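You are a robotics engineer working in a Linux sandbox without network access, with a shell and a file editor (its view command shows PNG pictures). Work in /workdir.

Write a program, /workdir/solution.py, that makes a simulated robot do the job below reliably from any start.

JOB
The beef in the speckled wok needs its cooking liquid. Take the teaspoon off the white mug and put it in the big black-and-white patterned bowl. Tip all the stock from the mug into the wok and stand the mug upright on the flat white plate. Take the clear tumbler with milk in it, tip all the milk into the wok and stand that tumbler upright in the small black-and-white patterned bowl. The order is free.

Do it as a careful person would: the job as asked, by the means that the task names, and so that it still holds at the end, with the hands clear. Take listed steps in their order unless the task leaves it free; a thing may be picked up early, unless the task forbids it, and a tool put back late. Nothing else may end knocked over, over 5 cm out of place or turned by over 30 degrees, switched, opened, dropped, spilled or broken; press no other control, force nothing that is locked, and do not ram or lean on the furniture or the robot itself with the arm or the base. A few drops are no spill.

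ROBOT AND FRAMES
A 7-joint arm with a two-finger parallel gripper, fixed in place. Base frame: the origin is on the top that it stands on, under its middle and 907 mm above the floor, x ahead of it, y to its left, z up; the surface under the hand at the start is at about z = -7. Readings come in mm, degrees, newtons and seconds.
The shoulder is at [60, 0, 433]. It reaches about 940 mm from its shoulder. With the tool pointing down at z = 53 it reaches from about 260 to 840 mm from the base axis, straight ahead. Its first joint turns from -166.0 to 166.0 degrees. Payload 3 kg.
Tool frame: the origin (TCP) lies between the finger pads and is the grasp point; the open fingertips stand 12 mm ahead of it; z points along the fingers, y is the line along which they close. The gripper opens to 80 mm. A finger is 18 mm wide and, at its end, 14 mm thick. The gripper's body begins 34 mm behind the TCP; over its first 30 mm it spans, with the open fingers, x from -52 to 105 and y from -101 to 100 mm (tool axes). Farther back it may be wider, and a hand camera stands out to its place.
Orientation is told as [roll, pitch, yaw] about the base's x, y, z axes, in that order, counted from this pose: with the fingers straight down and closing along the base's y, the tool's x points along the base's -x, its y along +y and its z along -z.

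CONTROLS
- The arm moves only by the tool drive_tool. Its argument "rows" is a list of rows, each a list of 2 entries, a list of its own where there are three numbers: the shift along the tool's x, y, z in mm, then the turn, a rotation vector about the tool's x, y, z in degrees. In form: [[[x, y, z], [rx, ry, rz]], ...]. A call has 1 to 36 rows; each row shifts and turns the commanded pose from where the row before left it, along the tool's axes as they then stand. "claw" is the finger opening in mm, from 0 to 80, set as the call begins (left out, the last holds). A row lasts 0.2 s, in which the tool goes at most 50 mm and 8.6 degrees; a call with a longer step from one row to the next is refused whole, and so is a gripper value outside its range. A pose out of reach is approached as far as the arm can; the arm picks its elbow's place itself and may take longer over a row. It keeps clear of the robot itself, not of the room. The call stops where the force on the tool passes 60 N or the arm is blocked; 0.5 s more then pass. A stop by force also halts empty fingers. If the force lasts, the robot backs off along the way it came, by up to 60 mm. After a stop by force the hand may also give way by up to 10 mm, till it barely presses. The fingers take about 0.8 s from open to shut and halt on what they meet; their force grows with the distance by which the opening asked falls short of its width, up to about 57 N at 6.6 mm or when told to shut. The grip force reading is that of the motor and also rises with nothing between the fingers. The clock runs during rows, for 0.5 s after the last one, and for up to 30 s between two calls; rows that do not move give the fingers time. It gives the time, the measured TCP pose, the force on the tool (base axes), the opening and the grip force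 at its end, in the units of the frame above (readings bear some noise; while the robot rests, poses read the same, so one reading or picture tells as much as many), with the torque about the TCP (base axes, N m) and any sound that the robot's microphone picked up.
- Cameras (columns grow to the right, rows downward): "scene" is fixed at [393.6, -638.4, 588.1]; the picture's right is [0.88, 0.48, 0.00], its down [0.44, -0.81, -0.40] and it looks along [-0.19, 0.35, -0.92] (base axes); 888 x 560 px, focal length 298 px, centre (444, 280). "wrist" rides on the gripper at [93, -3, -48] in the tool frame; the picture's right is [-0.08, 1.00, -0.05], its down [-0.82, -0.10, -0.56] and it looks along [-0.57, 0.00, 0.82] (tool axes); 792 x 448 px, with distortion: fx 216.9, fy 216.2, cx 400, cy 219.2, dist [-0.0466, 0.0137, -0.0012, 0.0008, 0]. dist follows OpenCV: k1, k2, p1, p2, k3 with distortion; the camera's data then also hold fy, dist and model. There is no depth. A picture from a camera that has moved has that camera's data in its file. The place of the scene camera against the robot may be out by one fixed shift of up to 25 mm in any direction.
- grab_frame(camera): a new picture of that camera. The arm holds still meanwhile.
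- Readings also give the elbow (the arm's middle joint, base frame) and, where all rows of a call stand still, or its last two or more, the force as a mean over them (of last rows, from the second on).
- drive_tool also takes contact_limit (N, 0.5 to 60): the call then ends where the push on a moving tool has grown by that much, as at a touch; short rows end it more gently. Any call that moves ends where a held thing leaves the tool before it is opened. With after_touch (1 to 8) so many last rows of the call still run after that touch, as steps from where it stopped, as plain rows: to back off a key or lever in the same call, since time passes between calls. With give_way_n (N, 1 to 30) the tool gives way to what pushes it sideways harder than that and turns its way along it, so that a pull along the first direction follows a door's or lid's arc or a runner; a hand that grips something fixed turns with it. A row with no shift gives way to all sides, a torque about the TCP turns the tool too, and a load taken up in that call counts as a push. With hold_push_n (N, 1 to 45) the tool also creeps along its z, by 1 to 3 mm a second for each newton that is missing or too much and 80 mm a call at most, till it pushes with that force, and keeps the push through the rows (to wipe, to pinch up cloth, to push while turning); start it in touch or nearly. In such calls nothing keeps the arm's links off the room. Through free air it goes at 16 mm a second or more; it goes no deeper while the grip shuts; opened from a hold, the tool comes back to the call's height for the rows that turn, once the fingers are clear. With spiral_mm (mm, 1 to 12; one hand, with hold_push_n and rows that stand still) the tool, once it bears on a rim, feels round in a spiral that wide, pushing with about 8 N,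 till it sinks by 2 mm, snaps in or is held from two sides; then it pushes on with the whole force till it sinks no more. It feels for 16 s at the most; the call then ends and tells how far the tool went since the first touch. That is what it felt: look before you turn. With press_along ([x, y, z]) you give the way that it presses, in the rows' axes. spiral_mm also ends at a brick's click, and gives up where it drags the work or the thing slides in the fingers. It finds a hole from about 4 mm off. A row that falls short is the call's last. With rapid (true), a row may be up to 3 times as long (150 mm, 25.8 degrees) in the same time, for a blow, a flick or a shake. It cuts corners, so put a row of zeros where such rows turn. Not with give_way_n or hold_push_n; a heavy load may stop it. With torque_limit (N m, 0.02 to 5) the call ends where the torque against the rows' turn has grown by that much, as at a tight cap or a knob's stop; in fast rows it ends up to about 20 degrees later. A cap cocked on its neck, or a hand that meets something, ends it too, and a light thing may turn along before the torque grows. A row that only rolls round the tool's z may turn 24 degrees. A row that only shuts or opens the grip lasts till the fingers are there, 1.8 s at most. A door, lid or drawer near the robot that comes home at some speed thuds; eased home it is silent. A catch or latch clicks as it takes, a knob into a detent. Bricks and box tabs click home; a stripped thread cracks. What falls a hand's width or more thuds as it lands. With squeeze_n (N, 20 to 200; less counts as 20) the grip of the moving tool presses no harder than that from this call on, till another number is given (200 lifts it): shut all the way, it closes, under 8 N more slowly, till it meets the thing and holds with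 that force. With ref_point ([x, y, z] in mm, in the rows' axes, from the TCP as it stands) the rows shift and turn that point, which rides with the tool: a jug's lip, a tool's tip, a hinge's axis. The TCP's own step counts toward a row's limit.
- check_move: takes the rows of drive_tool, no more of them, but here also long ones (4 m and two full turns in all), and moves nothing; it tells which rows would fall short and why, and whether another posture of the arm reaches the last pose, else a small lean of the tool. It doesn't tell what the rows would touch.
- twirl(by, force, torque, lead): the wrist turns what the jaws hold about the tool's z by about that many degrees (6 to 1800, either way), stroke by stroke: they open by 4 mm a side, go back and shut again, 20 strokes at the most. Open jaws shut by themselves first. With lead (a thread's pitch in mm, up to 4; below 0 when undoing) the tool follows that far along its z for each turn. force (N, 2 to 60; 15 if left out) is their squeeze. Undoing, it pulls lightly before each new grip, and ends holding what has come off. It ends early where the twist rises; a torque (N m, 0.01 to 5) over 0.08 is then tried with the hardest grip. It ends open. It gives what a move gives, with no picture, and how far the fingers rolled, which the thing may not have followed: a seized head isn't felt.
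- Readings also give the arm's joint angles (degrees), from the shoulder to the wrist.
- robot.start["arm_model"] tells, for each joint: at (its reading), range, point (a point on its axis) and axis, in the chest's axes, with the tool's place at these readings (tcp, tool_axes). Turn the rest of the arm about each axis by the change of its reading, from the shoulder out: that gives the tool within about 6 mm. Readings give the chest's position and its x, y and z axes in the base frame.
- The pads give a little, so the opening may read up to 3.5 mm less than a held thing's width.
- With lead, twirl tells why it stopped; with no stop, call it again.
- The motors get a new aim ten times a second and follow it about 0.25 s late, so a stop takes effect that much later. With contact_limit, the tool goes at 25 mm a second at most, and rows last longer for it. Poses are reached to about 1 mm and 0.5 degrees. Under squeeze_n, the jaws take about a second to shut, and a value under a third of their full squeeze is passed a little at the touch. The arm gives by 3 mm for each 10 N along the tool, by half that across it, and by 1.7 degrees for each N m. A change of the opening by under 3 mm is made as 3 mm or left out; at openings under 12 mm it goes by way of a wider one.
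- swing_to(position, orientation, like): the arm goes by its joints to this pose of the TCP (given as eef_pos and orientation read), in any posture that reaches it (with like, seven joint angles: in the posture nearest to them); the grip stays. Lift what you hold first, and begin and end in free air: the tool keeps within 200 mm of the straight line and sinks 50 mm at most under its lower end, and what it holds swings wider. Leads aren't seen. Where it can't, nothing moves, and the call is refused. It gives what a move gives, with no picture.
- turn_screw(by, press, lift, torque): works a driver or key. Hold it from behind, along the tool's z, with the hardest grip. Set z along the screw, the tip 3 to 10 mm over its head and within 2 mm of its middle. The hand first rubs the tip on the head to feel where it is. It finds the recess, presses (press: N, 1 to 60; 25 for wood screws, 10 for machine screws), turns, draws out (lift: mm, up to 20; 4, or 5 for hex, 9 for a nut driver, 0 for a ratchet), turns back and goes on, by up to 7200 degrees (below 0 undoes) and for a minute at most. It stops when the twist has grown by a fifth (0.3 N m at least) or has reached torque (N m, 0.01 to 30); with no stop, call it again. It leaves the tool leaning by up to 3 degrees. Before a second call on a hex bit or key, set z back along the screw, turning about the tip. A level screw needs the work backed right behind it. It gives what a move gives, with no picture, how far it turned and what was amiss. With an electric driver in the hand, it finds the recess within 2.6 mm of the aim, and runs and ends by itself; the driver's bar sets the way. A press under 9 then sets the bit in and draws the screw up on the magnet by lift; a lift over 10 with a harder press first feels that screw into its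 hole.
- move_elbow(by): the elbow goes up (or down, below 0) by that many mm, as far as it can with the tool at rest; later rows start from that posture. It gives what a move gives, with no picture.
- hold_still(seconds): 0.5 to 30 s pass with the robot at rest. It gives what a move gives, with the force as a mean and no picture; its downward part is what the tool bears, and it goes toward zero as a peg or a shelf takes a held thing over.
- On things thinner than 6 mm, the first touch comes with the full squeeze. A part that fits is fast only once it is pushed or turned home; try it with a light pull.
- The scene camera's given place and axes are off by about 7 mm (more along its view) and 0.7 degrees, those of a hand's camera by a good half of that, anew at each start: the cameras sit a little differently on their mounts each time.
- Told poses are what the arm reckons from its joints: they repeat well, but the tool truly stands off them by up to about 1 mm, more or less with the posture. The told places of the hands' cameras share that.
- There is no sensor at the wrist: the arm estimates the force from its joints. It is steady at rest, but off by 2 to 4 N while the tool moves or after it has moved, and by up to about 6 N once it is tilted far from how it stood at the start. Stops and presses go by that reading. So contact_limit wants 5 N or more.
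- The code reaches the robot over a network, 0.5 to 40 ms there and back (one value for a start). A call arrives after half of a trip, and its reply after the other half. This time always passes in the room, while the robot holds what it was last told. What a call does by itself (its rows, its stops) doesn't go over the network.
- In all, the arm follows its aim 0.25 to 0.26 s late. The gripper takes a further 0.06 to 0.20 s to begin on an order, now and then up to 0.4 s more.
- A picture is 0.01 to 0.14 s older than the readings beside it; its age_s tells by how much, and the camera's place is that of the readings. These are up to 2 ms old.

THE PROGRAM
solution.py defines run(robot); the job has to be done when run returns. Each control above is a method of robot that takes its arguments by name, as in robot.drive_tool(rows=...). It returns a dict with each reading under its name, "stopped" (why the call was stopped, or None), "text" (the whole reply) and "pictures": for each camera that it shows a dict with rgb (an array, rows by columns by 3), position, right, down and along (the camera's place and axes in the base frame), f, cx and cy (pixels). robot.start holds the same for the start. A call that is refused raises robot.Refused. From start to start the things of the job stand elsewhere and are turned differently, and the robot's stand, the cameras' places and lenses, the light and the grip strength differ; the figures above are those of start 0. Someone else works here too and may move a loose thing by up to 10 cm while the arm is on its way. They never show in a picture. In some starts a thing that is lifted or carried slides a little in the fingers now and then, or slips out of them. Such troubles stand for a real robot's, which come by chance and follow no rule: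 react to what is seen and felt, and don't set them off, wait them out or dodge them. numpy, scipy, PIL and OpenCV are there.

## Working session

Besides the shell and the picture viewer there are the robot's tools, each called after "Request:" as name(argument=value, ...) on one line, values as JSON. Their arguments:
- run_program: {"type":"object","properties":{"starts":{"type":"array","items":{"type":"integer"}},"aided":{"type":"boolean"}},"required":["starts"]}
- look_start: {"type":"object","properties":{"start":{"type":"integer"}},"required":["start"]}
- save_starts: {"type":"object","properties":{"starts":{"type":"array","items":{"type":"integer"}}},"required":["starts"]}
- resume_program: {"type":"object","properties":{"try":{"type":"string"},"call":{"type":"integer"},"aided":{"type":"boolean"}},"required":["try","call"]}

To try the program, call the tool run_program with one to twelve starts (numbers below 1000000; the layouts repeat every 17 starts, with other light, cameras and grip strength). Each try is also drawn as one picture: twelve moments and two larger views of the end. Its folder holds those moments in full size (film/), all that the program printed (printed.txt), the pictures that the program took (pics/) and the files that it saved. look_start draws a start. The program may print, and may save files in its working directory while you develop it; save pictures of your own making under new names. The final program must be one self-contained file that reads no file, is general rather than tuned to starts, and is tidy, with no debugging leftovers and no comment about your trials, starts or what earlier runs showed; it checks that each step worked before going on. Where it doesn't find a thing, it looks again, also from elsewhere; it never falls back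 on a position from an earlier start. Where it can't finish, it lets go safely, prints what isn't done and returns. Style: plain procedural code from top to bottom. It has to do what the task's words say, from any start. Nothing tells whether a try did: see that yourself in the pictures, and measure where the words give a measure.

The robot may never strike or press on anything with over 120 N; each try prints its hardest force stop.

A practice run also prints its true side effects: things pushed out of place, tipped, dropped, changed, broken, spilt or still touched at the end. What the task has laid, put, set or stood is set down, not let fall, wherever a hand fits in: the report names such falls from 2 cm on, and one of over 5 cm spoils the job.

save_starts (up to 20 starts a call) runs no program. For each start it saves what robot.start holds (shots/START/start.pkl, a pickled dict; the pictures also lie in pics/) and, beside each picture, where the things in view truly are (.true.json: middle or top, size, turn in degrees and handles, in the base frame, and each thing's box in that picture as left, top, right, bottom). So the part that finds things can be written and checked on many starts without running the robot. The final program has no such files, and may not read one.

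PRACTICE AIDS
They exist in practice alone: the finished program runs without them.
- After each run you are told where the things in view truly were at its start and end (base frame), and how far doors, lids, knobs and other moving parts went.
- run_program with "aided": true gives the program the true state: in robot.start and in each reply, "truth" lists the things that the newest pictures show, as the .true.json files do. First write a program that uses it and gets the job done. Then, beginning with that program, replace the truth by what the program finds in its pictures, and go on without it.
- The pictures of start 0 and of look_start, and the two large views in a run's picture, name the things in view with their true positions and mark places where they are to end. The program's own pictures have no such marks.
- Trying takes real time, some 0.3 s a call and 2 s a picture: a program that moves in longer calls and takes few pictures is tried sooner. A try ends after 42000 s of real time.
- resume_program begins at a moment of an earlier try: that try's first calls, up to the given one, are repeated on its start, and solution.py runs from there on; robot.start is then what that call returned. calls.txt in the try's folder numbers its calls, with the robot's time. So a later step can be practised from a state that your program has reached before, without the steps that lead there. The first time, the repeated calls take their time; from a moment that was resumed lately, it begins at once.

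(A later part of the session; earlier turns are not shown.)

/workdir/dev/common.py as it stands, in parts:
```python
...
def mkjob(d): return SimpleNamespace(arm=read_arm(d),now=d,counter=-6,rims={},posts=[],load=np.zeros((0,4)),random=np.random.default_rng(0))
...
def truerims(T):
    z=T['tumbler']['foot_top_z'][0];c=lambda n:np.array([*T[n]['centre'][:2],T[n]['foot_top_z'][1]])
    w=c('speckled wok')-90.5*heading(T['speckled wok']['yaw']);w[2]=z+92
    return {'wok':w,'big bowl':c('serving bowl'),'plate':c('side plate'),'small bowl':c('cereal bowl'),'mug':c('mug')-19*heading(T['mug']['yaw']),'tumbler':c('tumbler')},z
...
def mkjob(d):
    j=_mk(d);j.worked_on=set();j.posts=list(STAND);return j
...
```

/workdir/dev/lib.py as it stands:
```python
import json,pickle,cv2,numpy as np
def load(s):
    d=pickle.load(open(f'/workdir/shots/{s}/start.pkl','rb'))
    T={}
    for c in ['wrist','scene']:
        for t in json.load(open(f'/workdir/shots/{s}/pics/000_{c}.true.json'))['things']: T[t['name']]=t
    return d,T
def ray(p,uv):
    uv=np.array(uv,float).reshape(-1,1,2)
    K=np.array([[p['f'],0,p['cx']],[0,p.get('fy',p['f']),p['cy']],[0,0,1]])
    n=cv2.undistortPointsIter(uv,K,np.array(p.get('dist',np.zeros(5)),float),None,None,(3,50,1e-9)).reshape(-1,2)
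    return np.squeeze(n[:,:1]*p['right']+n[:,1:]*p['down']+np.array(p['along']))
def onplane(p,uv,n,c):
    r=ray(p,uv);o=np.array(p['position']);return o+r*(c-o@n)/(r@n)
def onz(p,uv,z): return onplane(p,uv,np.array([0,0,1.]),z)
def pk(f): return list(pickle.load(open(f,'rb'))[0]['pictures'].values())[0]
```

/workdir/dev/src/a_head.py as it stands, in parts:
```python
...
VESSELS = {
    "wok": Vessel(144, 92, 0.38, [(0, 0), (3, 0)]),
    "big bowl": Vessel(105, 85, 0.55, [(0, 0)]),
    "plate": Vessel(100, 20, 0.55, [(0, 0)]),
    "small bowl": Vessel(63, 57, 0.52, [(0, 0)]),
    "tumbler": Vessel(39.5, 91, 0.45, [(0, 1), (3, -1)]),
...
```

Request:
run_program(starts=[17,19,20,21,22,23,24,25,26,27], aided=true)

```text
start 17: the program ran to its end; ended at 120 s after 76 calls; force stops 0; side effects: none; picture: runs/018_start17/film.png
truly, at the start (base frame, mm): teaspoon middle [276.0, -766.0, 94.0], turned 115.0 degrees; serving bowl middle [655.0, -615.0, 35.0], turned 143.0 degrees; mug middle [268.0, -750.0, 40.0], turned 115.0 degrees; speckled wok middle [33.0, -566.0, 51.0], turned 72.0 degrees; side plate middle [460.0, -744.0, 3.0], turned 126.0 degrees; tumbler middle [344.0, -621.0, 39.0], turned 131.0 degrees; cereal bowl middle [389.0, -397.0, 22.0], turned 136.0 degrees; right zone key middle [-66.0, -293.0, -2.0], slid to -0.0 (shut 0.0, open 2.0); plus key middle [1.0, -360.0, -2.0], slid to -0.0 (shut 0.0, open 2.0); minus key middle [36.0, -396.0, -2.0], slid to -0.0 (shut 0.0, open 2.0); hob power key middle [-133.0, -226.0, -2.0], slid to -0.0 (shut 0.0, open 2.0); beef chunk middle [9.0, -558.0, 19.0], turned 120.0 degrees; beef chunk middle [-12.0, -561.0, 20.0], turned 155.0 degrees; left zone key middle [104.0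, -463.0, -2.0], slid to -0.0 (shut 0.0, open 2.0); shallot slice middle [-12.0, -581.0, 25.0], turned -180.0 degrees; garlic slice middle [18.0, -575.0, 25.0], turned -178.0 degrees
truly, at the end (base frame, mm): teaspoon middle [653.0, -596.0, 21.0], turned 95.0 degrees; serving bowl middle [655.0, -615.0, 35.0], turned 143.0 degrees; mug middle [442.0, -734.0, 46.0], turned 150.0 degrees; speckled wok middle [33.0, -566.0, 51.0], turned 72.0 degrees; side plate middle [460.0, -744.0, 3.0], turned 126.0 degrees; tumbler middle [388.0, -398.0, 51.0], turned 159.0 degrees; cereal bowl middle [388.0, -398.0, 22.0], turned 136.0 degrees; lid middle [309.0, -886.0, 171.0], turned 137.0 degrees; sweet soy bottle middle [309.0, -886.0, 84.0], turned 137.0 degrees; measuring jug middle [629.0, -904.0, 65.0], turned -9.0 degrees; lid middle [392.0, -999.0, 47.0], turned 76.0 degrees; salt jar middle [392.0, -999.0, 22.0], turned 76.0 degrees; beef chunk middle [101.0, -683.0, 26.0], turned 47.0 degrees; lid middle [282.0, -1037.0, 136.0], turned 135.0 degrees; sunflower oil bottle middle [166.0, -949.0, 129.0], turned 112.0 degrees; canister middle [282.0, -1037.0, 60.0], turned 135.0 degrees
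truly, parts that move: right zone key slides from 0 (shut) to 2 (open) mm: -0 at the start, -0 to -0 on the way, -0 at the end; plus key slides from 0 (shut) to 2 (open) mm: -0 at the start, -0 to -0 on the way, -0 at the end; minus key slides from 0 (shut) to 2 (open) mm: -0 at the start, -0 to -0 on the way, -0 at the end; hob power key slides from 0 (shut) to 2 (open) mm: -0 at the start, -0 to -0 on the way, -0 at the end; left zone key slides from 0 (shut) to 2 (open) mm: -0 at the start, -0 to -0 on the way, -0 at the end

start 19: the program ran to its end; ended at 170 s after 100 calls; force stops 0; side effects: none; picture: runs/018_start19/film.png
truly, at the start (base frame, mm): teaspoon middle [365.0, -713.0, 94.0], turned 153.0 degrees; serving bowl middle [722.0, -552.0, 35.0], turned 134.0 degrees; mug middle [349.0, -705.0, 40.0], turned 153.0 degrees; speckled wok middle [98.0, -556.0, 51.0], turned 97.0 degrees; side plate middle [520.0, -672.0, 3.0], turned 153.0 degrees; tumbler middle [404.0, -546.0, 39.0], turned 147.0 degrees; cereal bowl middle [508.0, -316.0, 22.0], turned -165.0 degrees; left zone key middle [144.0, -425.0, -2.0], slid to -0.0 (shut 0.0, open 2.0); minus key middle [69.0, -366.0, -2.0], slid to -0.0 (shut 0.0, open 2.0); plus key middle [30.0, -335.0, -2.0], slid to -0.0 (shut 0.0, open 2.0); garlic slice middle [89.0, -570.0, 25.0], turned -152.0 degrees; beef chunk middle [120.0, -566.0, 16.0], turned 159.0 degrees; beef chunk middle [73.0, -558.0, 19.0], turned 145.0 degrees; shallot slice middle [53.0, -556.0, 23.0], turned -160.0 degrees; beef chunk middle [185.0, -578.0, 19.0], turned -140.0 degrees; beef chunk middle [147.0, -572.0, 16.0], turned 155.0 degrees
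truly, at the end (base frame, mm): teaspoon middle [704.0, -551.0, 21.0], turned 179.0 degrees; serving bowl middle [722.0, -552.0, 35.0], turned 134.0 degrees; mug middle [503.0, -663.0, 46.0], turned 152.0 degrees; speckled wok middle [98.0, -556.0, 51.0], turned 97.0 degrees; side plate middle [520.0, -672.0, 3.0], turned 153.0 degrees; measuring jug middle [661.0, -833.0, 65.0], turned -20.0 degrees; sweet soy bottle middle [399.0, -841.0, 84.0], turned 175.0 degrees; beef chunk middle [210.0, -632.0, 25.0], turned 73.0 degrees; beef chunk middle [202.0, -672.0, 27.0], turned 53.0 degrees; beef chunk middle [182.0, -618.0, 17.0], turned 141.0 degrees; shallot slice middle [176.0, -652.0, 26.0], turned 171.0 degrees; beef chunk middle [173.0, -689.0, 17.0], turned -166.0 degrees; beef chunk middle [166.0, -587.0, 17.0], turned 148.0 degrees; garlic slice middle [161.0, -656.0, 26.0], turned 89.0 degrees; sunflower oil bottle middle [232.0, -882.0, 129.0], turned 147.0 degrees; beef chunk middle [148.0, -699.0, 32.0], turned 4.0 degrees
truly, parts that move: left zone key slides from 0 (shut) to 2 (open) mm: -0 at the start, -0 to -0 on the way, -0 at the end; minus key slides from 0 (shut) to 2 (open) mm: -0 at the start, -0 to -0 on the way, -0 at the end; plus key slides from 0 (shut) to 2 (open) mm: -0 at the start, -0 to -0 on the way, -0 at the end
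Trouble: the wok is not to be seen

start 20: the program ran to its end; ended at 129 s after 79 calls; force stops 0; side effects: teaspoon was let fall 2 cm into its place; picture: runs/018_start20/film.png
truly, at the start (base frame, mm): teaspoon middle [750.0, -375.0, 96.0], turned 174.0 degrees; serving bowl middle [877.0, 68.0, 38.0], turned 117.0 degrees; mug middle [732.0, -373.0, 43.0], turned 174.0 degrees; speckled wok middle [458.0, -359.0, 54.0], turned 117.0 degrees; side plate middle [888.0, -215.0, 6.0], turned -174.0 degrees; tumbler middle [688.0, -220.0, 42.0], turned 164.0 degrees; cereal bowl middle [602.0, 72.0, 24.0], turned 101.0 degrees; minus key middle [324.0, -247.0, 1.0], slid to -0.0 (shut 0.0, open 2.0); shallot slice middle [416.0, -375.0, 26.0], turned -140.0 degrees; plus key middle [274.0, -247.0, 1.0], slid to -0.0 (shut 0.0, open 2.0); beef chunk middle [435.0, -370.0, 22.0], turned 165.0 degrees; left zone key middle [419.0, -247.0, 1.0], slid to -0.0 (shut 0.0, open 2.0); garlic slice middle [454.0, -375.0, 28.0], turned -132.0 degrees; beef chunk middle [406.0, -398.0, 23.0], turned 102.0 degrees; beef chunk middle [423.0, -387.0, 22.0], turned -160.0 degrees; shallot slice middle [437.0, -401.0, 28.0], turned -134.0 degrees
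truly, at the end (base frame, mm): teaspoon middle [860.0, 62.0, 24.0], turned -157.0 degrees; serving bowl middle [877.0, 68.0, 38.0], turned 117.0 degrees; mug middle [871.0, -224.0, 49.0], turned -150.0 degrees; speckled wok middle [458.0, -359.0, 54.0], turned 117.0 degrees; side plate middle [888.0, -215.0, 6.0], turned -174.0 degrees; tumbler middle [601.0, 73.0, 54.0], turned 124.0 degrees; cereal bowl middle [601.0, 73.0, 24.0], turned 101.0 degrees; sweet soy bottle middle [913.0, -388.0, 87.0], turned 162.0 degrees; lid middle [990.0, -347.0, 50.0], turned -149.0 degrees; measuring jug middle [1091.0, -233.0, 68.0], turned 35.0 degrees; salt jar middle [990.0, -347.0, 25.0], turned -149.0 degrees; sunflower oil bottle middle [810.0, -506.0, 132.0], turned 165.0 degrees; lid middle [810.0, -506.0, 263.0], turned 165.0 degrees; canister middle [944.0, -511.0, 63.0], turned -172.0 degrees; top left unit drawer middle [1156.0, -108.0, -126.0], slid to 0.0 (shut 0.0, open 475.0); pepper mill middle [1090.0, -528.0, 89.0], turned -177.0 degrees
truly, parts that move: minus key slides from 0 (shut) to 2 (open) mm: -0 at the start, -0 to -0 on the way, -0 at the end; plus key slides from 0 (shut) to 2 (open) mm: -0 at the start, -0 to -0 on the way, -0 at the end; left zone key slides from 0 (shut) to 2 (open) mm: -0 at the start, -0 to -0 on the way, -0 at the end; right zone key slides from 0 (shut) to 2 (open) mm: -0 at the start, -0 to -0 on the way, -0 at the end; top hob unit pan drawer slides from 0 (shut) to 475 (open) mm: 0 at the start, 0 to 0 on the way, 0 at the end; top left unit drawer slides from 0 (shut) to 475 (open) mm: 0 at the start, 0 to 0 on the way, 0 at the end

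start 21: the program ran to its end; ended at 127 s after 78 calls; force stops 0; side effects: none; picture: runs/018_start21/film.png
truly, at the start (base frame, mm): teaspoon middle [297.0, -744.0, 96.0], turned 125.0 degrees; serving bowl middle [691.0, -572.0, 38.0], turned -51.0 degrees; mug middle [287.0, -729.0, 43.0], turned 125.0 degrees; speckled wok middle [75.0, -543.0, 53.0], turned 82.0 degrees; side plate middle [490.0, -700.0, 5.0], turned 144.0 degrees; tumbler middle [386.0, -560.0, 41.0], turned 149.0 degrees; cereal bowl middle [488.0, -408.0, 24.0], turned 82.0 degrees
truly, at the end (base frame, mm): teaspoon middle [674.0, -565.0, 23.0], turned 158.0 degrees; serving bowl middle [691.0, -572.0, 38.0], turned -51.0 degrees; mug middle [474.0, -690.0, 49.0], turned 145.0 degrees; speckled wok middle [75.0, -543.0, 53.0], turned 82.0 degrees; side plate middle [490.0, -700.0, 5.0], turned 144.0 degrees; measuring jug middle [670.0, -812.0, 68.0], turned -2.0 degrees; sweet soy bottle middle [440.0, -892.0, 87.0], turned 166.0 degrees; lid middle [502.0, -968.0, 49.0], turned 95.0 degrees; salt jar middle [502.0, -968.0, 24.0], turned 95.0 degrees; beef chunk middle [163.0, -646.0, 28.0], turned 58.0 degrees; sunflower oil bottle middle [231.0, -891.0, 132.0], turned -173.0 degrees; beef chunk middle [145.0, -681.0, 29.0], turned 38.0 degrees; beef chunk middle [140.0, -625.0, 20.0], turned 126.0 degrees; lid middle [334.0, -998.0, 138.0], turned 143.0 degrees; beef chunk middle [133.0, -590.0, 19.0], turned 133.0 degrees; canister middle [334.0, -998.0, 63.0], turned 143.0 degrees
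truly, parts that move: left zone key slides from 0 (shut) to 2 (open) mm: -0 at the start, -0 to -0 on the way, -0 at the end; minus key slides from 0 (shut) to 2 (open) mm: -0 at the start, -0 to -0 on the way, -0 at the end

start 22: the program ran to its end; ended at 190 s after 115 calls; force stops 0; side effects: none; picture: runs/018_start22/film.png
truly, at the start (base frame, mm): teaspoon middle [317.0, -780.0, 95.0], turned 130.0 degrees; serving bowl middle [735.0, -593.0, 37.0], turned 136.0 degrees; mug middle [305.0, -766.0, 42.0], turned 130.0 degrees; speckled wok middle [90.0, -557.0, 52.0], turned 71.0 degrees; side plate middle [508.0, -751.0, 4.0], turned 135.0 degrees; tumbler middle [381.0, -619.0, 40.0], turned 137.0 degrees; cereal bowl middle [480.0, -361.0, 23.0], turned 92.0 degrees; plus key middle [36.0, -366.0, -1.0], slid to -0.0 (shut 0.0, open 2.0); minus key middle [74.0, -399.0, -1.0], slid to -0.0 (shut 0.0, open 2.0); shallot slice middle [49.0, -537.0, 24.0], turned 173.0 degrees; beef chunk middle [25.0, -547.0, 21.0], turned 55.0 degrees; right zone key middle [-35.0, -303.0, -1.0], slid to -0.0 (shut 0.0, open 2.0); beef chunk middle [45.0, -551.0, 21.0], turned 154.0 degrees; beef chunk middle [66.0, -548.0, 21.0], turned 119.0 degrees; shallot slice middle [45.0, -571.0, 27.0], turned 180.0 degrees; garlic slice middle [75.0, -566.0, 26.0], turned -179.0 degrees
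truly, at the end (base frame, mm): teaspoon middle [728.0, -576.0, 22.0], turned 117.0 degrees; serving bowl middle [735.0, -593.0, 37.0], turned 136.0 degrees; mug middle [305.0, -766.0, 42.0], turned 130.0 degrees; speckled wok middle [90.0, -557.0, 52.0], turned 71.0 degrees; side plate middle [572.0, -732.0, 4.0], turned 135.0 degrees; tumbler middle [482.0, -360.0, 53.0], turned 111.0 degrees; cereal bowl middle [482.0, -360.0, 23.0], turned 92.0 degrees; sunflower oil bottle middle [269.0, -889.0, 131.0], turned -177.0 degrees; sweet soy bottle middle [418.0, -926.0, 86.0], turned -178.0 degrees; canister middle [363.0, -1022.0, 62.0], turned 139.0 degrees; beef chunk middle [132.0, -707.0, 28.0], turned 27.0 degrees; lid middle [552.0, -963.0, 48.0], turned -176.0 degrees; beef chunk middle [98.0, -709.0, 18.0], turned 168.0 degrees; salt jar middle [552.0, -963.0, 23.0], turned -176.0 degrees; beef chunk middle [90.0, -690.0, 18.0], turned 48.0 degrees; garlic slice middle [94.0, -659.0, 27.0], turned 53.0 degrees
truly, parts that move: plus key slides from 0 (shut) to 2 (open) mm: -0 at the start, -0 to -0 on the way, -0 at the end; minus key slides from 0 (shut) to 2 (open) mm: -0 at the start, -0 to -0 on the way, -0 at the end; right zone key slides from 0 (shut) to 2 (open) mm: -0 at the start, -0 to -0 on the way, -0 at the end; left zone key slides from 0 (shut) to 2 (open) mm: -0 at the start, -0 to -0 on the way, -0 at the end
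Trouble: the arm has no room for a move
Trouble: the arm has no room for a move
Trouble: the arm has no room for a move

start 23: the program ran to its end; ended at 140 s after 80 calls; force stops 0; side effects: shallot was pushed out of place; beef was pushed out of place; beef was pushed out of place; beef was pushed out of place; beef was pushed out of place; beef was pushed out of place; picture: runs/018_start23/film.png
truly, at the start (base frame, mm): teaspoon middle [728.0, -385.0, 95.0], turned -174.0 degrees; serving bowl middle [832.0, -19.0, 37.0], turned -2.0 degrees; mug middle [710.0, -387.0, 42.0], turned -174.0 degrees; speckled wok middle [428.0, -392.0, 52.0], turned 118.0 degrees; side plate middle [886.0, -237.0, 4.0], turned 179.0 degrees; tumbler middle [683.0, -228.0, 40.0], turned 169.0 degrees; cereal bowl middle [540.0, 52.0, 23.0], turned -7.0 degrees; plus key middle [270.0, -276.0, -1.0], slid to -0.0 (shut 0.0, open 2.0); right zone key middle [175.0, -276.0, -1.0], slid to -0.0 (shut 0.0, open 2.0); minus key middle [320.0, -276.0, -1.0], slid to -0.0 (shut 0.0, open 2.0); beef chunk middle [393.0, -421.0, 21.0], turned -159.0 degrees; shallot slice middle [407.0, -434.0, 27.0], turned -134.0 degrees; hob power key middle [80.0, -276.0, -1.0], slid to -0.0 (shut 0.0, open 2.0); garlic slice middle [424.0, -408.0, 26.0], turned -132.0 degrees; beef chunk middle [376.0, -497.0, 27.0], turned -90.0 degrees; beef chunk middle [391.0, -462.0, 19.0], turned -111.0 degrees
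truly, at the end (base frame, mm): teaspoon middle [822.0, -34.0, 22.0], turned -123.0 degrees; serving bowl middle [832.0, -19.0, 37.0], turned -2.0 degrees; mug middle [874.0, -254.0, 48.0], turned -122.0 degrees; speckled wok middle [436.0, -387.0, 52.0], turned 118.0 degrees; side plate middle [886.0, -237.0, 4.0], turned 179.0 degrees; tumbler middle [539.0, 56.0, 53.0], turned 148.0 degrees; cereal bowl middle [539.0, 56.0, 23.0], turned -7.0 degrees; measuring jug middle [1077.0, -205.0, 67.0], turned 73.0 degrees; sweet soy bottle middle [930.0, -428.0, 86.0], turned 150.0 degrees; lid middle [1037.0, -387.0, 48.0], turned -144.0 degrees; salt jar middle [1037.0, -387.0, 23.0], turned -144.0 degrees; sunflower oil bottle middle [806.0, -525.0, 131.0], turned 179.0 degrees; canister middle [948.0, -555.0, 62.0], turned -180.0 degrees; top left unit drawer middle [1152.0, -134.0, -127.0], slid to 0.0 (shut 0.0, open 475.0)
truly, parts that move: plus key slides from 0 (shut) to 2 (open) mm: -0 at the start, -0 to -0 on the way, -0 at the end; right zone key slides from 0 (shut) to 2 (open) mm: -0 at the start, -0 to -0 on the way, -0 at the end; minus key slides from 0 (shut) to 2 (open) mm: -0 at the start, -0 to -0 on the way, -0 at the end; hob power key slides from 0 (shut) to 2 (open) mm: -0 at the start, -0 to -0 on the way, -0 at the end; left zone key slides from 0 (shut) to 2 (open) mm: -0 at the start, -0 to -0 on the way, -0 at the end; top hob unit pan drawer slides from 0 (shut) to 475 (open) mm: 0 at the start, 0 to 0 on the way, 0 at the end; top left unit drawer slides from 0 (shut) to 475 (open) mm: 0 at the start, 0 to 0 on the way, 0 at the end

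start 24: the program ran to its end; ended at 148 s after 81 calls; force stops 0; side effects: none; picture: runs/018_start24/film.png
truly, at the start (base frame, mm): teaspoon middle [753.0, -411.0, 92.0], turned -174.0 degrees; serving bowl middle [946.0, -61.0, 34.0], turned -125.0 degrees; mug middle [735.0, -413.0, 39.0], turned -174.0 degrees; speckled wok middle [458.0, -419.0, 49.0], turned 131.0 degrees; side plate middle [864.0, -282.0, 1.0], turned 166.0 degrees; tumbler middle [694.0, -250.0, 37.0], turned 160.0 degrees; cereal bowl middle [697.0, -5.0, 20.0], turned 76.0 degrees; right zone key middle [178.0, -264.0, -4.0], slid to -0.0 (shut 0.0, open 2.0); plus key middle [273.0, -273.0, -4.0], slid to -0.0 (shut 0.0, open 2.0); hob power key middle [84.0, -254.0, -4.0], slid to -0.0 (shut 0.0, open 2.0); minus key middle [322.0, -278.0, -4.0], slid to -0.0 (shut 0.0, open 2.0); left zone key middle [417.0, -287.0, -4.0], slid to -0.0 (shut 0.0, open 2.0); shallot slice middle [448.0, -464.0, 24.0], turned -120.0 degrees; garlic slice middle [458.0, -484.0, 24.0], turned 117.0 degrees; beef chunk middle [439.0, -496.0, 17.0], turned -98.0 degrees; beef chunk middle [481.0, -415.0, 15.0], turned -167.0 degrees
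truly, at the end (base frame, mm): teaspoon middle [929.0, -52.0, 19.0], turned 157.0 degrees; serving bowl middle [946.0, -61.0, 34.0], turned -125.0 degrees; mug middle [846.0, -292.0, 45.0], turned -146.0 degrees; speckled wok middle [458.0, -419.0, 49.0], turned 131.0 degrees; side plate middle [864.0, -282.0, 1.0], turned 166.0 degrees; tumbler middle [698.0, -5.0, 50.0], turned 174.0 degrees; cereal bowl middle [698.0, -5.0, 20.0], turned 76.0 degrees; sweet soy bottle middle [864.0, -493.0, 83.0], turned 177.0 degrees; lid middle [981.0, -439.0, 45.0], turned -158.0 degrees; salt jar middle [981.0, -439.0, 20.0], turned -158.0 degrees; measuring jug middle [1107.0, -299.0, 64.0], turned 66.0 degrees; sunflower oil bottle middle [804.0, -572.0, 128.0], turned 165.0 degrees; beef chunk middle [580.0, -509.0, 30.0], turned 37.0 degrees; canister middle [919.0, -618.0, 59.0], turned 174.0 degrees; top left unit drawer middle [1164.0, -220.0, -130.0], slid to 0.0 (shut 0.0, open 475.0); left zone key middle [417.0, -287.0, -4.0], slid to -0.0 (shut 0.0, open 2.0)
truly, parts that move: right zone key slides from 0 (shut) to 2 (open) mm: -0 at the start, -0 to -0 on the way, -0 at the end; plus key slides from 0 (shut) to 2 (open) mm: -0 at the start, -0 to -0 on the way, -0 at the end; hob power key slides from 0 (shut) to 2 (open) mm: -0 at the start, -0 to -0 on the way, -0 at the end; minus key slides from 0 (shut) to 2 (open) mm: -0 at the start, -0 to -0 on the way, -0 at the end; left zone key slides from 0 (shut) to 2 (open) mm: -0 at the start, -0 to -0 on the way, -0 at the end; top hob unit pan drawer slides from 0 (shut) to 475 (open) mm: 0 at the start, 0 to 0 on the way, 0 at the end; top left unit drawer slides from 0 (shut) to 475 (open) mm: 0 at the start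, 0 to 0 on the way, 0 at the end

start 25: the program ran to its end; ended at 134 s after 79 calls; force stops 0; side effects: none; picture: runs/018_start25/film.png
truly, at the start (base frame, mm): teaspoon middle [732.0, -311.0, 93.0], turned -168.0 degrees; serving bowl middle [904.0, 43.0, 35.0], turned -82.0 degrees; mug middle [715.0, -315.0, 40.0], turned -168.0 degrees; speckled wok middle [415.0, -336.0, 50.0], turned 122.0 degrees; side plate middle [837.0, -177.0, 2.0], turned -163.0 degrees; tumbler middle [679.0, -162.0, 38.0], turned 173.0 degrees; cereal bowl middle [473.0, 34.0, 21.0], turned 171.0 degrees; left zone key middle [405.0, -219.0, -3.0], slid to -0.0 (shut 0.0, open 2.0); minus key middle [310.0, -217.0, -3.0], slid to -0.0 (shut 0.0, open 2.0); garlic slice middle [413.0, -352.0, 25.0], turned -127.0 degrees; shallot slice middle [374.0, -355.0, 23.0], turned -135.0 degrees; plus key middle [260.0, -217.0, -3.0], slid to -0.0 (shut 0.0, open 2.0); beef chunk middle [393.0, -348.0, 19.0], turned 170.0 degrees; beef chunk middle [439.0, -336.0, 16.0], turned -176.0 degrees; beef chunk middle [382.0, -367.0, 19.0], turned -155.0 degrees; shallot slice middle [398.0, -379.0, 25.0], turned -129.0 degrees
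truly, at the end (base frame, mm): teaspoon middle [886.0, 45.0, 20.0], turned -177.0 degrees; serving bowl middle [904.0, 43.0, 35.0], turned -82.0 degrees; mug middle [821.0, -191.0, 46.0], turned -147.0 degrees; speckled wok middle [415.0, -336.0, 50.0], turned 122.0 degrees; side plate middle [837.0, -177.0, 2.0], turned -163.0 degrees; tumbler middle [474.0, 34.0, 51.0], turned 121.0 degrees; cereal bowl middle [474.0, 33.0, 21.0], turned 170.0 degrees; measuring jug middle [1083.0, -194.0, 65.0], turned 16.0 degrees; sweet soy bottle middle [911.0, -376.0, 84.0], turned 178.0 degrees; sunflower oil bottle middle [769.0, -484.0, 129.0], turned 136.0 degrees; lid middle [769.0, -484.0, 260.0], turned 136.0 degrees; lid middle [933.0, -506.0, 135.0], turned 179.0 degrees; canister middle [933.0, -506.0, 60.0], turned 179.0 degrees; top left unit drawer middle [1144.0, -89.0, -129.0], slid to 0.0 (shut 0.0, open 475.0)
truly, parts that move: left zone key slides from 0 (shut) to 2 (open) mm: -0 at the start, -0 to -0 on the way, -0 at the end; minus key slides from 0 (shut) to 2 (open) mm: -0 at the start, -0 to -0 on the way, -0 at the end; plus key slides from 0 (shut) to 2 (open) mm: -0 at the start, -0 to -0 on the way, -0 at the end; top hob unit pan drawer slides from 0 (shut) to 475 (open) mm: 0 at the start, 0 to 0 on the way, 0 at the end; top left unit drawer slides from 0 (shut) to 475 (open) mm: 0 at the start, 0 to 0 on the way, 0 at the end; right zone key slides from 0 (shut) to 2 (open) mm: -0 at the start, -0 to -0 on the way, -0 at the end

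start 26: the program ran to its end; ended at 215 s after 132 calls; force stops 0; side effects: spilled 289 ml or g; beef was pushed out of place; beef was pushed out of place; beef was pushed out of place; beef was pushed out of place; beef was pushed out of place; picture: runs/018_start26/film.png
truly, at the start (base frame, mm): teaspoon middle [303.0, -729.0, 95.0], turned 133.0 degrees; serving bowl middle [693.0, -614.0, 36.0], turned 141.0 degrees; mug middle [291.0, -715.0, 41.0], turned 133.0 degrees; speckled wok middle [88.0, -562.0, 52.0], turned 79.0 degrees; side plate middle [484.0, -748.0, 4.0], turned 148.0 degrees; tumbler middle [382.0, -617.0, 40.0], turned 135.0 degrees; cereal bowl middle [445.0, -406.0, 23.0], turned -125.0 degrees
truly, at the end (base frame, mm): teaspoon middle [676.0, -609.0, 21.0], turned 161.0 degrees; serving bowl middle [693.0, -614.0, 36.0], turned 141.0 degrees; mug middle [332.0, -753.0, 42.0], turned 84.0 degrees; speckled wok middle [206.0, -605.0, 52.0], turned 66.0 degrees; side plate middle [484.0, -748.0, 4.0], turned 148.0 degrees; cereal bowl middle [445.0, -407.0, 23.0], turned -126.0 degrees; beef chunk middle [242.0, -707.0, 10.0], turned -90.0 degrees; beef chunk middle [240.0, -692.0, 11.0], turned -15.0 degrees; sunflower oil bottle middle [240.0, -884.0, 130.0], turned 113.0 degrees; beef chunk middle [240.0, -677.0, 9.0], turned -177.0 degrees; beef chunk middle [251.0, -663.0, 11.0], turned -144.0 degrees; beef chunk middle [220.0, -675.0, 18.0], turned 135.0 degrees; beef chunk middle [230.0, -657.0, 16.0], turned 82.0 degrees; beef chunk middle [208.0, -694.0, 15.0], turned 151.0 degrees; beef chunk middle [248.0, -650.0, 11.0], turned 18.0 degrees; sweet soy bottle middle [392.0, -879.0, 85.0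], turned 117.0 degrees
truly, parts that move: top hob unit pan drawer slides from 0 (shut) to 475 (open) mm: 0 at the start, 0 to 0 on the way, 0 at the end; left zone key slides from 0 (shut) to 2 (open) mm: -0 at the start, -0 to -0 on the way, -0 at the end; minus key slides from 0 (shut) to 2 (open) mm: -0 at the start, -0 to -0 on the way, -0 at the end
Trouble: the arm was stopped on its way
Trouble: the wok is not to be seen
Trouble: the wok is not to be seen

start 27: the program ran to its end; ended at 19 s after 11 calls; force stops 0; side effects: none; picture: runs/018_start27/film.png
truly, at the start (base frame, mm): teaspoon middle [767.0, 213.0, 94.0], turned -149.0 degrees; serving bowl middle [676.0, 638.0, 35.0], turned -149.0 degrees; mug middle [752.0, 203.0, 40.0], turned -148.0 degrees; speckled wok middle [590.0, 5.0, 51.0], turned 176.0 degrees; side plate middle [764.0, 428.0, 3.0], turned -135.0 degrees; tumbler middle [634.0, 308.0, 39.0], turned -148.0 degrees; cereal bowl middle [510.0, 525.0, 22.0], turned -72.0 degrees; left zone key middle [467.0, 89.0, -2.0], slid to -0.0 (shut 0.0, open 2.0); minus key middle [395.0, 26.0, -2.0], slid to -0.0 (shut 0.0, open 2.0); plus key middle [358.0, -6.0, -2.0], slid to -0.0 (shut 0.0, open 2.0); garlic slice middle [602.0, -7.0, 25.0], turned -73.0 degrees; beef chunk middle [603.0, 24.0, 16.0], turned -122.0 degrees; beef chunk middle [615.0, 50.0, 16.0], turned -126.0 degrees; right zone key middle [286.0, -69.0, -2.0], slid to -0.0 (shut 0.0, open 2.0); beef chunk middle [633.0, 67.0, 17.0], turned -133.0 degrees; beef chunk middle [623.0, 29.0, 17.0], turned -43.0 degrees
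truly, at the end (base frame, mm): teaspoon middle [767.0, 213.0, 94.0], turned -149.0 degrees; serving bowl middle [676.0, 638.0, 35.0], turned -149.0 degrees; mug middle [752.0, 203.0, 40.0], turned -148.0 degrees; speckled wok middle [590.0, 5.0, 51.0], turned 176.0 degrees; side plate middle [764.0, 428.0, 3.0], turned -135.0 degrees; tumbler middle [634.0, 308.0, 39.0], turned -148.0 degrees; cereal bowl middle [510.0, 525.0, 22.0], turned -72.0 degrees; beef chunk middle [685.0, 102.0, 26.0], turned 156.0 degrees; beef chunk middle [678.0, 95.0, 19.0], turned -175.0 degrees; beef chunk middle [628.0, 86.0, 19.0], turned -61.0 degrees; lid middle [900.0, 279.0, 171.0], turned -165.0 degrees; beef chunk middle [696.0, 89.0, 20.0], turned -96.0 degrees; beef chunk middle [723.0, 86.0, 28.0], turned 126.0 degrees; beef chunk middle [667.0, 76.0, 17.0], turned -138.0 degrees; shallot slice middle [683.0, 67.0, 25.0], turned -73.0 degrees; shallot slice middle [699.0, 65.0, 26.0], turned -112.0 degrees
truly, parts that move: left zone key slides from 0 (shut) to 2 (open) mm: -0 at the start, -0 to -0 on the way, -0 at the end; minus key slides from 0 (shut) to 2 (open) mm: -0 at the start, -0 to -0 on the way, -0 at the end; plus key slides from 0 (shut) to 2 (open) mm: -0 at the start, -0 to -0 on the way, -0 at the end; right zone key slides from 0 (shut) to 2 (open) mm: -0 at the start, -0 to -0 on the way, -0 at the end; top hob unit pan drawer slides from 0 (shut) to 475 (open) mm: 0 at the start, 0 to 0 on the way, 0 at the end
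 by in (-20, 0, 20)])
    ~~~~~~~~~~^^^^^^^^^^^^^^^^^^^^^^^^^^^^^^^^^^^^^^^^^^^^^^^^^^^^^^^^^^^^^^^^^^^^^^^^^^^^^^^^^^^^^^^^^^^^^^^^^
  File "solution.py", line 410, in begin_best
    TRACE("best", number, "of", len(paths), "ease", int(least), "cost", int(costs[number]), posture)
                                                    ~~~^^^^^^^
OverflowError: cannot convert float infinity to integer
```

```bash
cd /workdir/dev && grep "rim" ../runs/018_start27/trace.txt; for s in 17 19 20 21 22 23 24 25 26; do echo "== $s" $(grep -h "rim wok\|TRUE speck\|laid" ../runs/018_start$s/trace.txt | tr -s ' ' | sed 's/rim wok//;s/TRUE speckled//' | tr '\n' '|'); done; grep -n -B8 -A3 "TRUE side plate" ../runs/018_start22/trace.txt | tail -12 | cut -c1-150;  grep -n -B7 -A3 "TRUE speckled" ../runs/018_start23/trace.txt | tail -n +8| head -24 | cut -c1-170
```

```text
    rim wok 480 [675.3  -1.5  85.1] 0.991 0.53
    rim big bowl 480 [675.9 638.8  77.8] 0.998 0.78
    rim plate 480 [764.1 427.8  11.7] 0.996 0.80
    rim small bowl 480 [510.3 525.5  49.5] 1.005 0.75
    rim tumbler 480 [633.5 307.6  82.3] 1.027 0.73
    rim mug 480 [767.6 212.8  85.6] 1.007 0.45
== 17 wok [ 33 -566 51 72 0]| 480 [ 0.4 -649.6 86.1] 0.992 0.52| laid [ 652.2 -594.6 13.2] 0.57| 0 [ 4.5 -651.1 84.8] 1.009 0.55| 0 [ 4. -650.2 84.8] 1.011 0.53|
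== 19 wok [ 98 -556 51 97 0]| 480 [ 106.5 -648.1 86.3] 0.995 0.47| laid [ 701.1 -551.7 13.2] 0.55| 0 [ 112.3 -643.1 84.9] 1.002 0.48| 0 [ 110. -644.7 84.9] 0.992 0.38| 140 [ 107.6 -642.8 84.9] 1.009 0.38| 480 [ 102.4 -645.5 83.7] 1.011 0.47| 0 [ 111.1 -642.4 84.2] 1.007 0.41|
== 20 wok [ 458 -359 54 117 0]| 480 [ 496.1 -450.7 81. ] 1.018 0.54| laid [859. 61.5 15. ] 0.59| 0 [ 497.9 -440. 85.1] 1.014 0.41| 0 [ 497.4 -439.6 85.1] 1.010 0.54|
== 21 wok [ 75 -543 53 82 0]| 480 [ 54. -630.6 77.7] 1.014 0.49| laid [ 671.8 -563.3 15.6] 0.57| 0 [ 66.4 -631.6 82.1] 1.015 0.54| 0 [ 66. -632.7 82.1] 1.005 0.44|
== 22 wok [ 90 -557 52 71 0]| 480 [ 60.3 -638.7 86.8] 1.013 0.48| laid [ 725.7 -574.6 15.1] 0.58| 0 [ 60.8 -640.2 87.3] 1.007 0.43| 0 [ 60.4 -640.8 87.3] 1.006 0.46| 480 [ 65.7 -639.9 87. ] 0.985 0.44| 480 [ 52.4 -639.2 86.8] 1.003 0.47|
== 23 wok [ 428 -392 52 118 0]| 480 [ 467.5 -477.3 86.1] 0.995 0.49| laid [821.4 -40.9 11.7] 0.59| 0 [ 470. -471. 86.2] 1.008 0.54| 0 [ 468.6 -472.1 86.2] 1.006 0.46| wok [ 436 -387 52 118 0]|
== 24 wok [ 458 -419 49 131 0]| 480 [ 521.5 -485.1 85.5] 0.971 0.45| laid [926. -49. 12.1] 0.51| 0 [ 518.6 -484.8 83.6] 1.007 0.49| 0 [ 519.8 -485.6 83.6] 0.993 0.47|
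== 25 wok [ 415 -336 50 122 0]| 480 [ 462.3 -410.4 86.2] 1.008 0.49| laid [879. 44.4 18.5] 0.54| 0 [ 464.5 -411. 85.6] 0.991 0.59| 0 [ 463.8 -411.5 85.6] 0.993 0.55|
== 26 wok [ 88 -562 52 79 0]| 480 [ 68.1 -658.2 82. ] 1.019 0.55| laid [ 674.9 -607.5 14.7] 0.56| 0 [ 69.9 -653.9 84.5] 0.993 0.52| wok [ 140 -585 72 78 33]| wok [ 155 -599 52 80 0]| 480 [ 142.2 -689.7 88.9] 0.991 0.61| 0 [ 142.8 -688.5 87.2] 0.991 0.50| wok [ 171 -619 52 76 15]| wok [ 169 -628 52 77 0]| wok [ 178 -628 52 77 0]| wok [ 185 -627 57 76 5]| wok [ 217 -645 83 75 35]| wok [ 171 -538 66 23 43]| 0 [ 142.1 -686.1 87.2] 1.028 0.14| 140 [ 22.5 -640.5 87.2] 1.030 0.29| wok [ 169 -534 66 24 42]| wok [ 170 -636 52 80 0]| wok [ 167 -633 52 80 0]| 480 [ 152.9 -723.7 88.6] 0.993 0.57| wok [ 169 -633 52 80 0]| wok [ 171 -633 52 80 0]| wok [ 174 -632 53 81 1]| wok [ 190 -625 52 76 0]| wok [ 204 -615 55 71 5]| wok [ 235 -638 76 66 34]| wok [ 210 -548 75 28 35]| 0 [ 148.2 -729.9 87.5] 1.012 0.11| 140 [ 89.6 -653.3 87.5] 0.999 0.24| wok [ 211 -608 52 66 0]| wok [ 211 -608 55 66 4]| wok [ 207 -605 52 66 0]|
55-    laid [ 725.7 -574.6   15.1] 0.58
56-    best 0 of 48 ease 19 cost 0 [  -4.9   72.4  -56.8   96.6   57.1   33.6 -157.7]
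57-43.8 swing  [ 581.9 -551.6  131.9] q[  -9   69  -43   85   38   24 -149] F[-0.5  1.8 -0.8] op 35.3/0.1  
58-45.7 swing  [ 426.4 -592.2  137.2] q[  -7   70  -54   97   52   31 -156] F[ 0.3  0.6 -1. ] op 35.3/0.1  
59-pic 8
60-    rim tumbler 0 [ 380.1 -619.2   86. ] 1.012 0.67
61-47.2 drive rows=4 claw=32 [ 415.4 -626.5  109.7] q[ -14   74  -52   89   51   31 -155] F[-1.6  0.7 -0.8] op 32.2/0.0  
62-49.6 drive rows=2 contact_limit=8 [ 416.1 -627.5   69.3] q[ -16   78  -49   86   53   29 -155] F[-0.9  2.3 -1.6] op 32.2/0.0  
63:  TRUE side plate [ 572 -732    4  135    0]
64-pic 9
65-    rim tumbler 0 [ 380.  -619.5   86. ] 1.029 0.55
66-51.9 drive rows=2 claw=0 [ 415.5 -628.    69.1] q[ -16   78  -49   86   54   29 -155] F[-0.4  2.3 -1.9] op 4.9/58.3  
--
139-    in hand 0.54 [ 0.6  0.1 -0.6] [-1.1 -1.1]
140-124.8 drive rows=16 [ 547.  -436.   194.1] q[  22   78  -73  100   59   57 -124] F[-0.4 -0.8 -2.2] op 5.8/47.9  
141-  TRUE mug [ 507 -402  162  118    1]
142-125.6 drive rows=1 [ 547.  -435.9  192.8] q[  22   78  -73  100   59   58 -124] F[ 1.7 -0.9 -1.7] op 5.8/48.1  
143-    best 7 of 9 ease 17 cost 0 [ -26.4   55.9   13.2   77.7   -9.7   24.1 -192.4]
144-129.2 swing  [ 775.2 -275.5  238.2] q[   8   50  -32   88  -12   31 -173] F[-1.4  0.6 -3.8] op 5.8/47.7  
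145-  TRUE mug [ 751 -330  237 -138   30]
146:  TRUE speckled wok [ 436 -387   52  118    0]
147-131.2 swing  [ 837.  -218.4  193.5] q[ -26   56   13   78   -9   24 -192] F[-1.6  0.6 -3.5] op 5.8/48.4  
148-  TRUE mug [ 829 -269  162 -122    1]
149-pic 21
```

```bash
cd /workdir/dev && grep -m1 -n -B16 -A12 "TRUE speckled wok \[ 140" ../runs/018_start26/trace.txt | cut -c1-230; cat >> common.py <<'E'
def truejob(sn):
    d,T=load(sn);R,z=truerims(T);job=mkjob(d);job.hob=np.load('/workdir/dev/hobs.npy')[sn];job.counter=job.hob[2,3]=z;job.load=None;job.emptied=set()
    job.rims={n:SimpleNamespace(centre=c.copy(),radius=VESSELS[n].radius) for n,c in R.items()};return job,T
E
ls ../runs/018_start26/film/
```

```text
71-51.1 drive rows=12 [ 149.6 -683.3  189.8] q[ -31   67  -60   91   36   53 -114] F[ 1.   0.  -6.8] op 5.6/24.2  
72-  TRUE tumbler [ 135 -649  163   59    1]
73-pic 10
74-    in hand 0.62 [1.7 0.8 0.9] [-0.5  1.8]
75-    rim wok 0 [  69.9 -653.9   84.5] 0.993 0.52
76-54.4 drive rows=12 [ 133.7 -697.3  202. ] q[ -59   53  -41   86   68   70 -121] F[ -0.3   0.8 -10.4] op 5.4/23.8  
77-  TRUE tumbler [ 158 -663  184   48   53]
78-pic 11
79-    in hand 0.65 [ 0.7  0.4 -0.1] [-1.3 -2. ]
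80-59.9 drive rows=24 [  80.2 -684.7  187.5] q[ -88   55  -18   99  116   93 -150] F[  1.9   0.8 -12. ] op 5.2/24.6  
81-  TRUE tumbler [ 118 -668  175   29   60]
82-62.4 hold_ seconds=2 [  80.4 -684.6  187.2] q[ -88   55  -18   99  116   93 -150] F[  2.2   0.7 -12.1] op 5.2/23.6  
83-pic 12
84-    in hand 0.37 [-2.3  1.7 10.5] [ -3.2 -41.4]
85-    best 0 of 1 ease -6 cost 0 None
86-64.6 drive rows=6 [  85.1 -689.5  200.7] q[-101   73   -3   83  128  121 -155] F[ 5.2 -1.7 -9. ] op 5.6/24.4 stopped in row 6: the arm was blocked (hand on something outside); the commanded pose is now the measured one the wris
87:  TRUE speckled wok [ 140 -585   72   78   33]
88-  TRUE tumbler [ 126 -676  204   58   96]
89-    TROUBLE the arm was stopped on its way
90-69.7 drive rows=23 [  73.5 -682.   179.1] q[ -55   50  -42   99   66   48 -101] F[ 1.2  1.2 -7.8] op 5.4/24.1  the wrist leant on something, up to 9 N: stops so far:1
91-  TRUE mug [ 310 -710   44  110    4]
92-  TRUE speckled wok [ 155 -599   52   80    0]
93-  TRUE tumbler [  85 -650  151   14   17]
94-75.6 drive rows=27 [ 416.3 -603.6   74. ] q[ -48   70  -22   61   30   70 -172] F[ 0.9  1.2 -0.8] op 5.4/23.2  stops so far:1
95-  TRUE tumbler [ 382 -613   47  143   16]
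96-76.7 drive rows=36 contact_limit=6 [ 415.9 -603.    73.9] q[ -48   70  -22   60   29   71 -172] F[ 0.2  1.  -3.8] op 5.2/23.8 stopped in row 3: the force on the tool changed by as much as was asked; the commanded pose now lies 
97-  TRUE tumbler [ 382 -612   47  144   14]
98-77.8 drive rows=2 claw=25.2 [ 416.  -603.5   73.5] q[ -48   70  -22   62   30   69 -173] F[ 0.7  1.4 -0.7] op 25.2/0.0  stops so far:1
99-  TRUE tumbler [ 383 -620   40  142    0]
00_0s.png
01_14s.png
02_32s.png
03_44s.png
04_70s.png
05_81s.png
06_106s.png
07_122s.png
08_149s.png
09_168s.png
10_201s.png
11_215s.png
```

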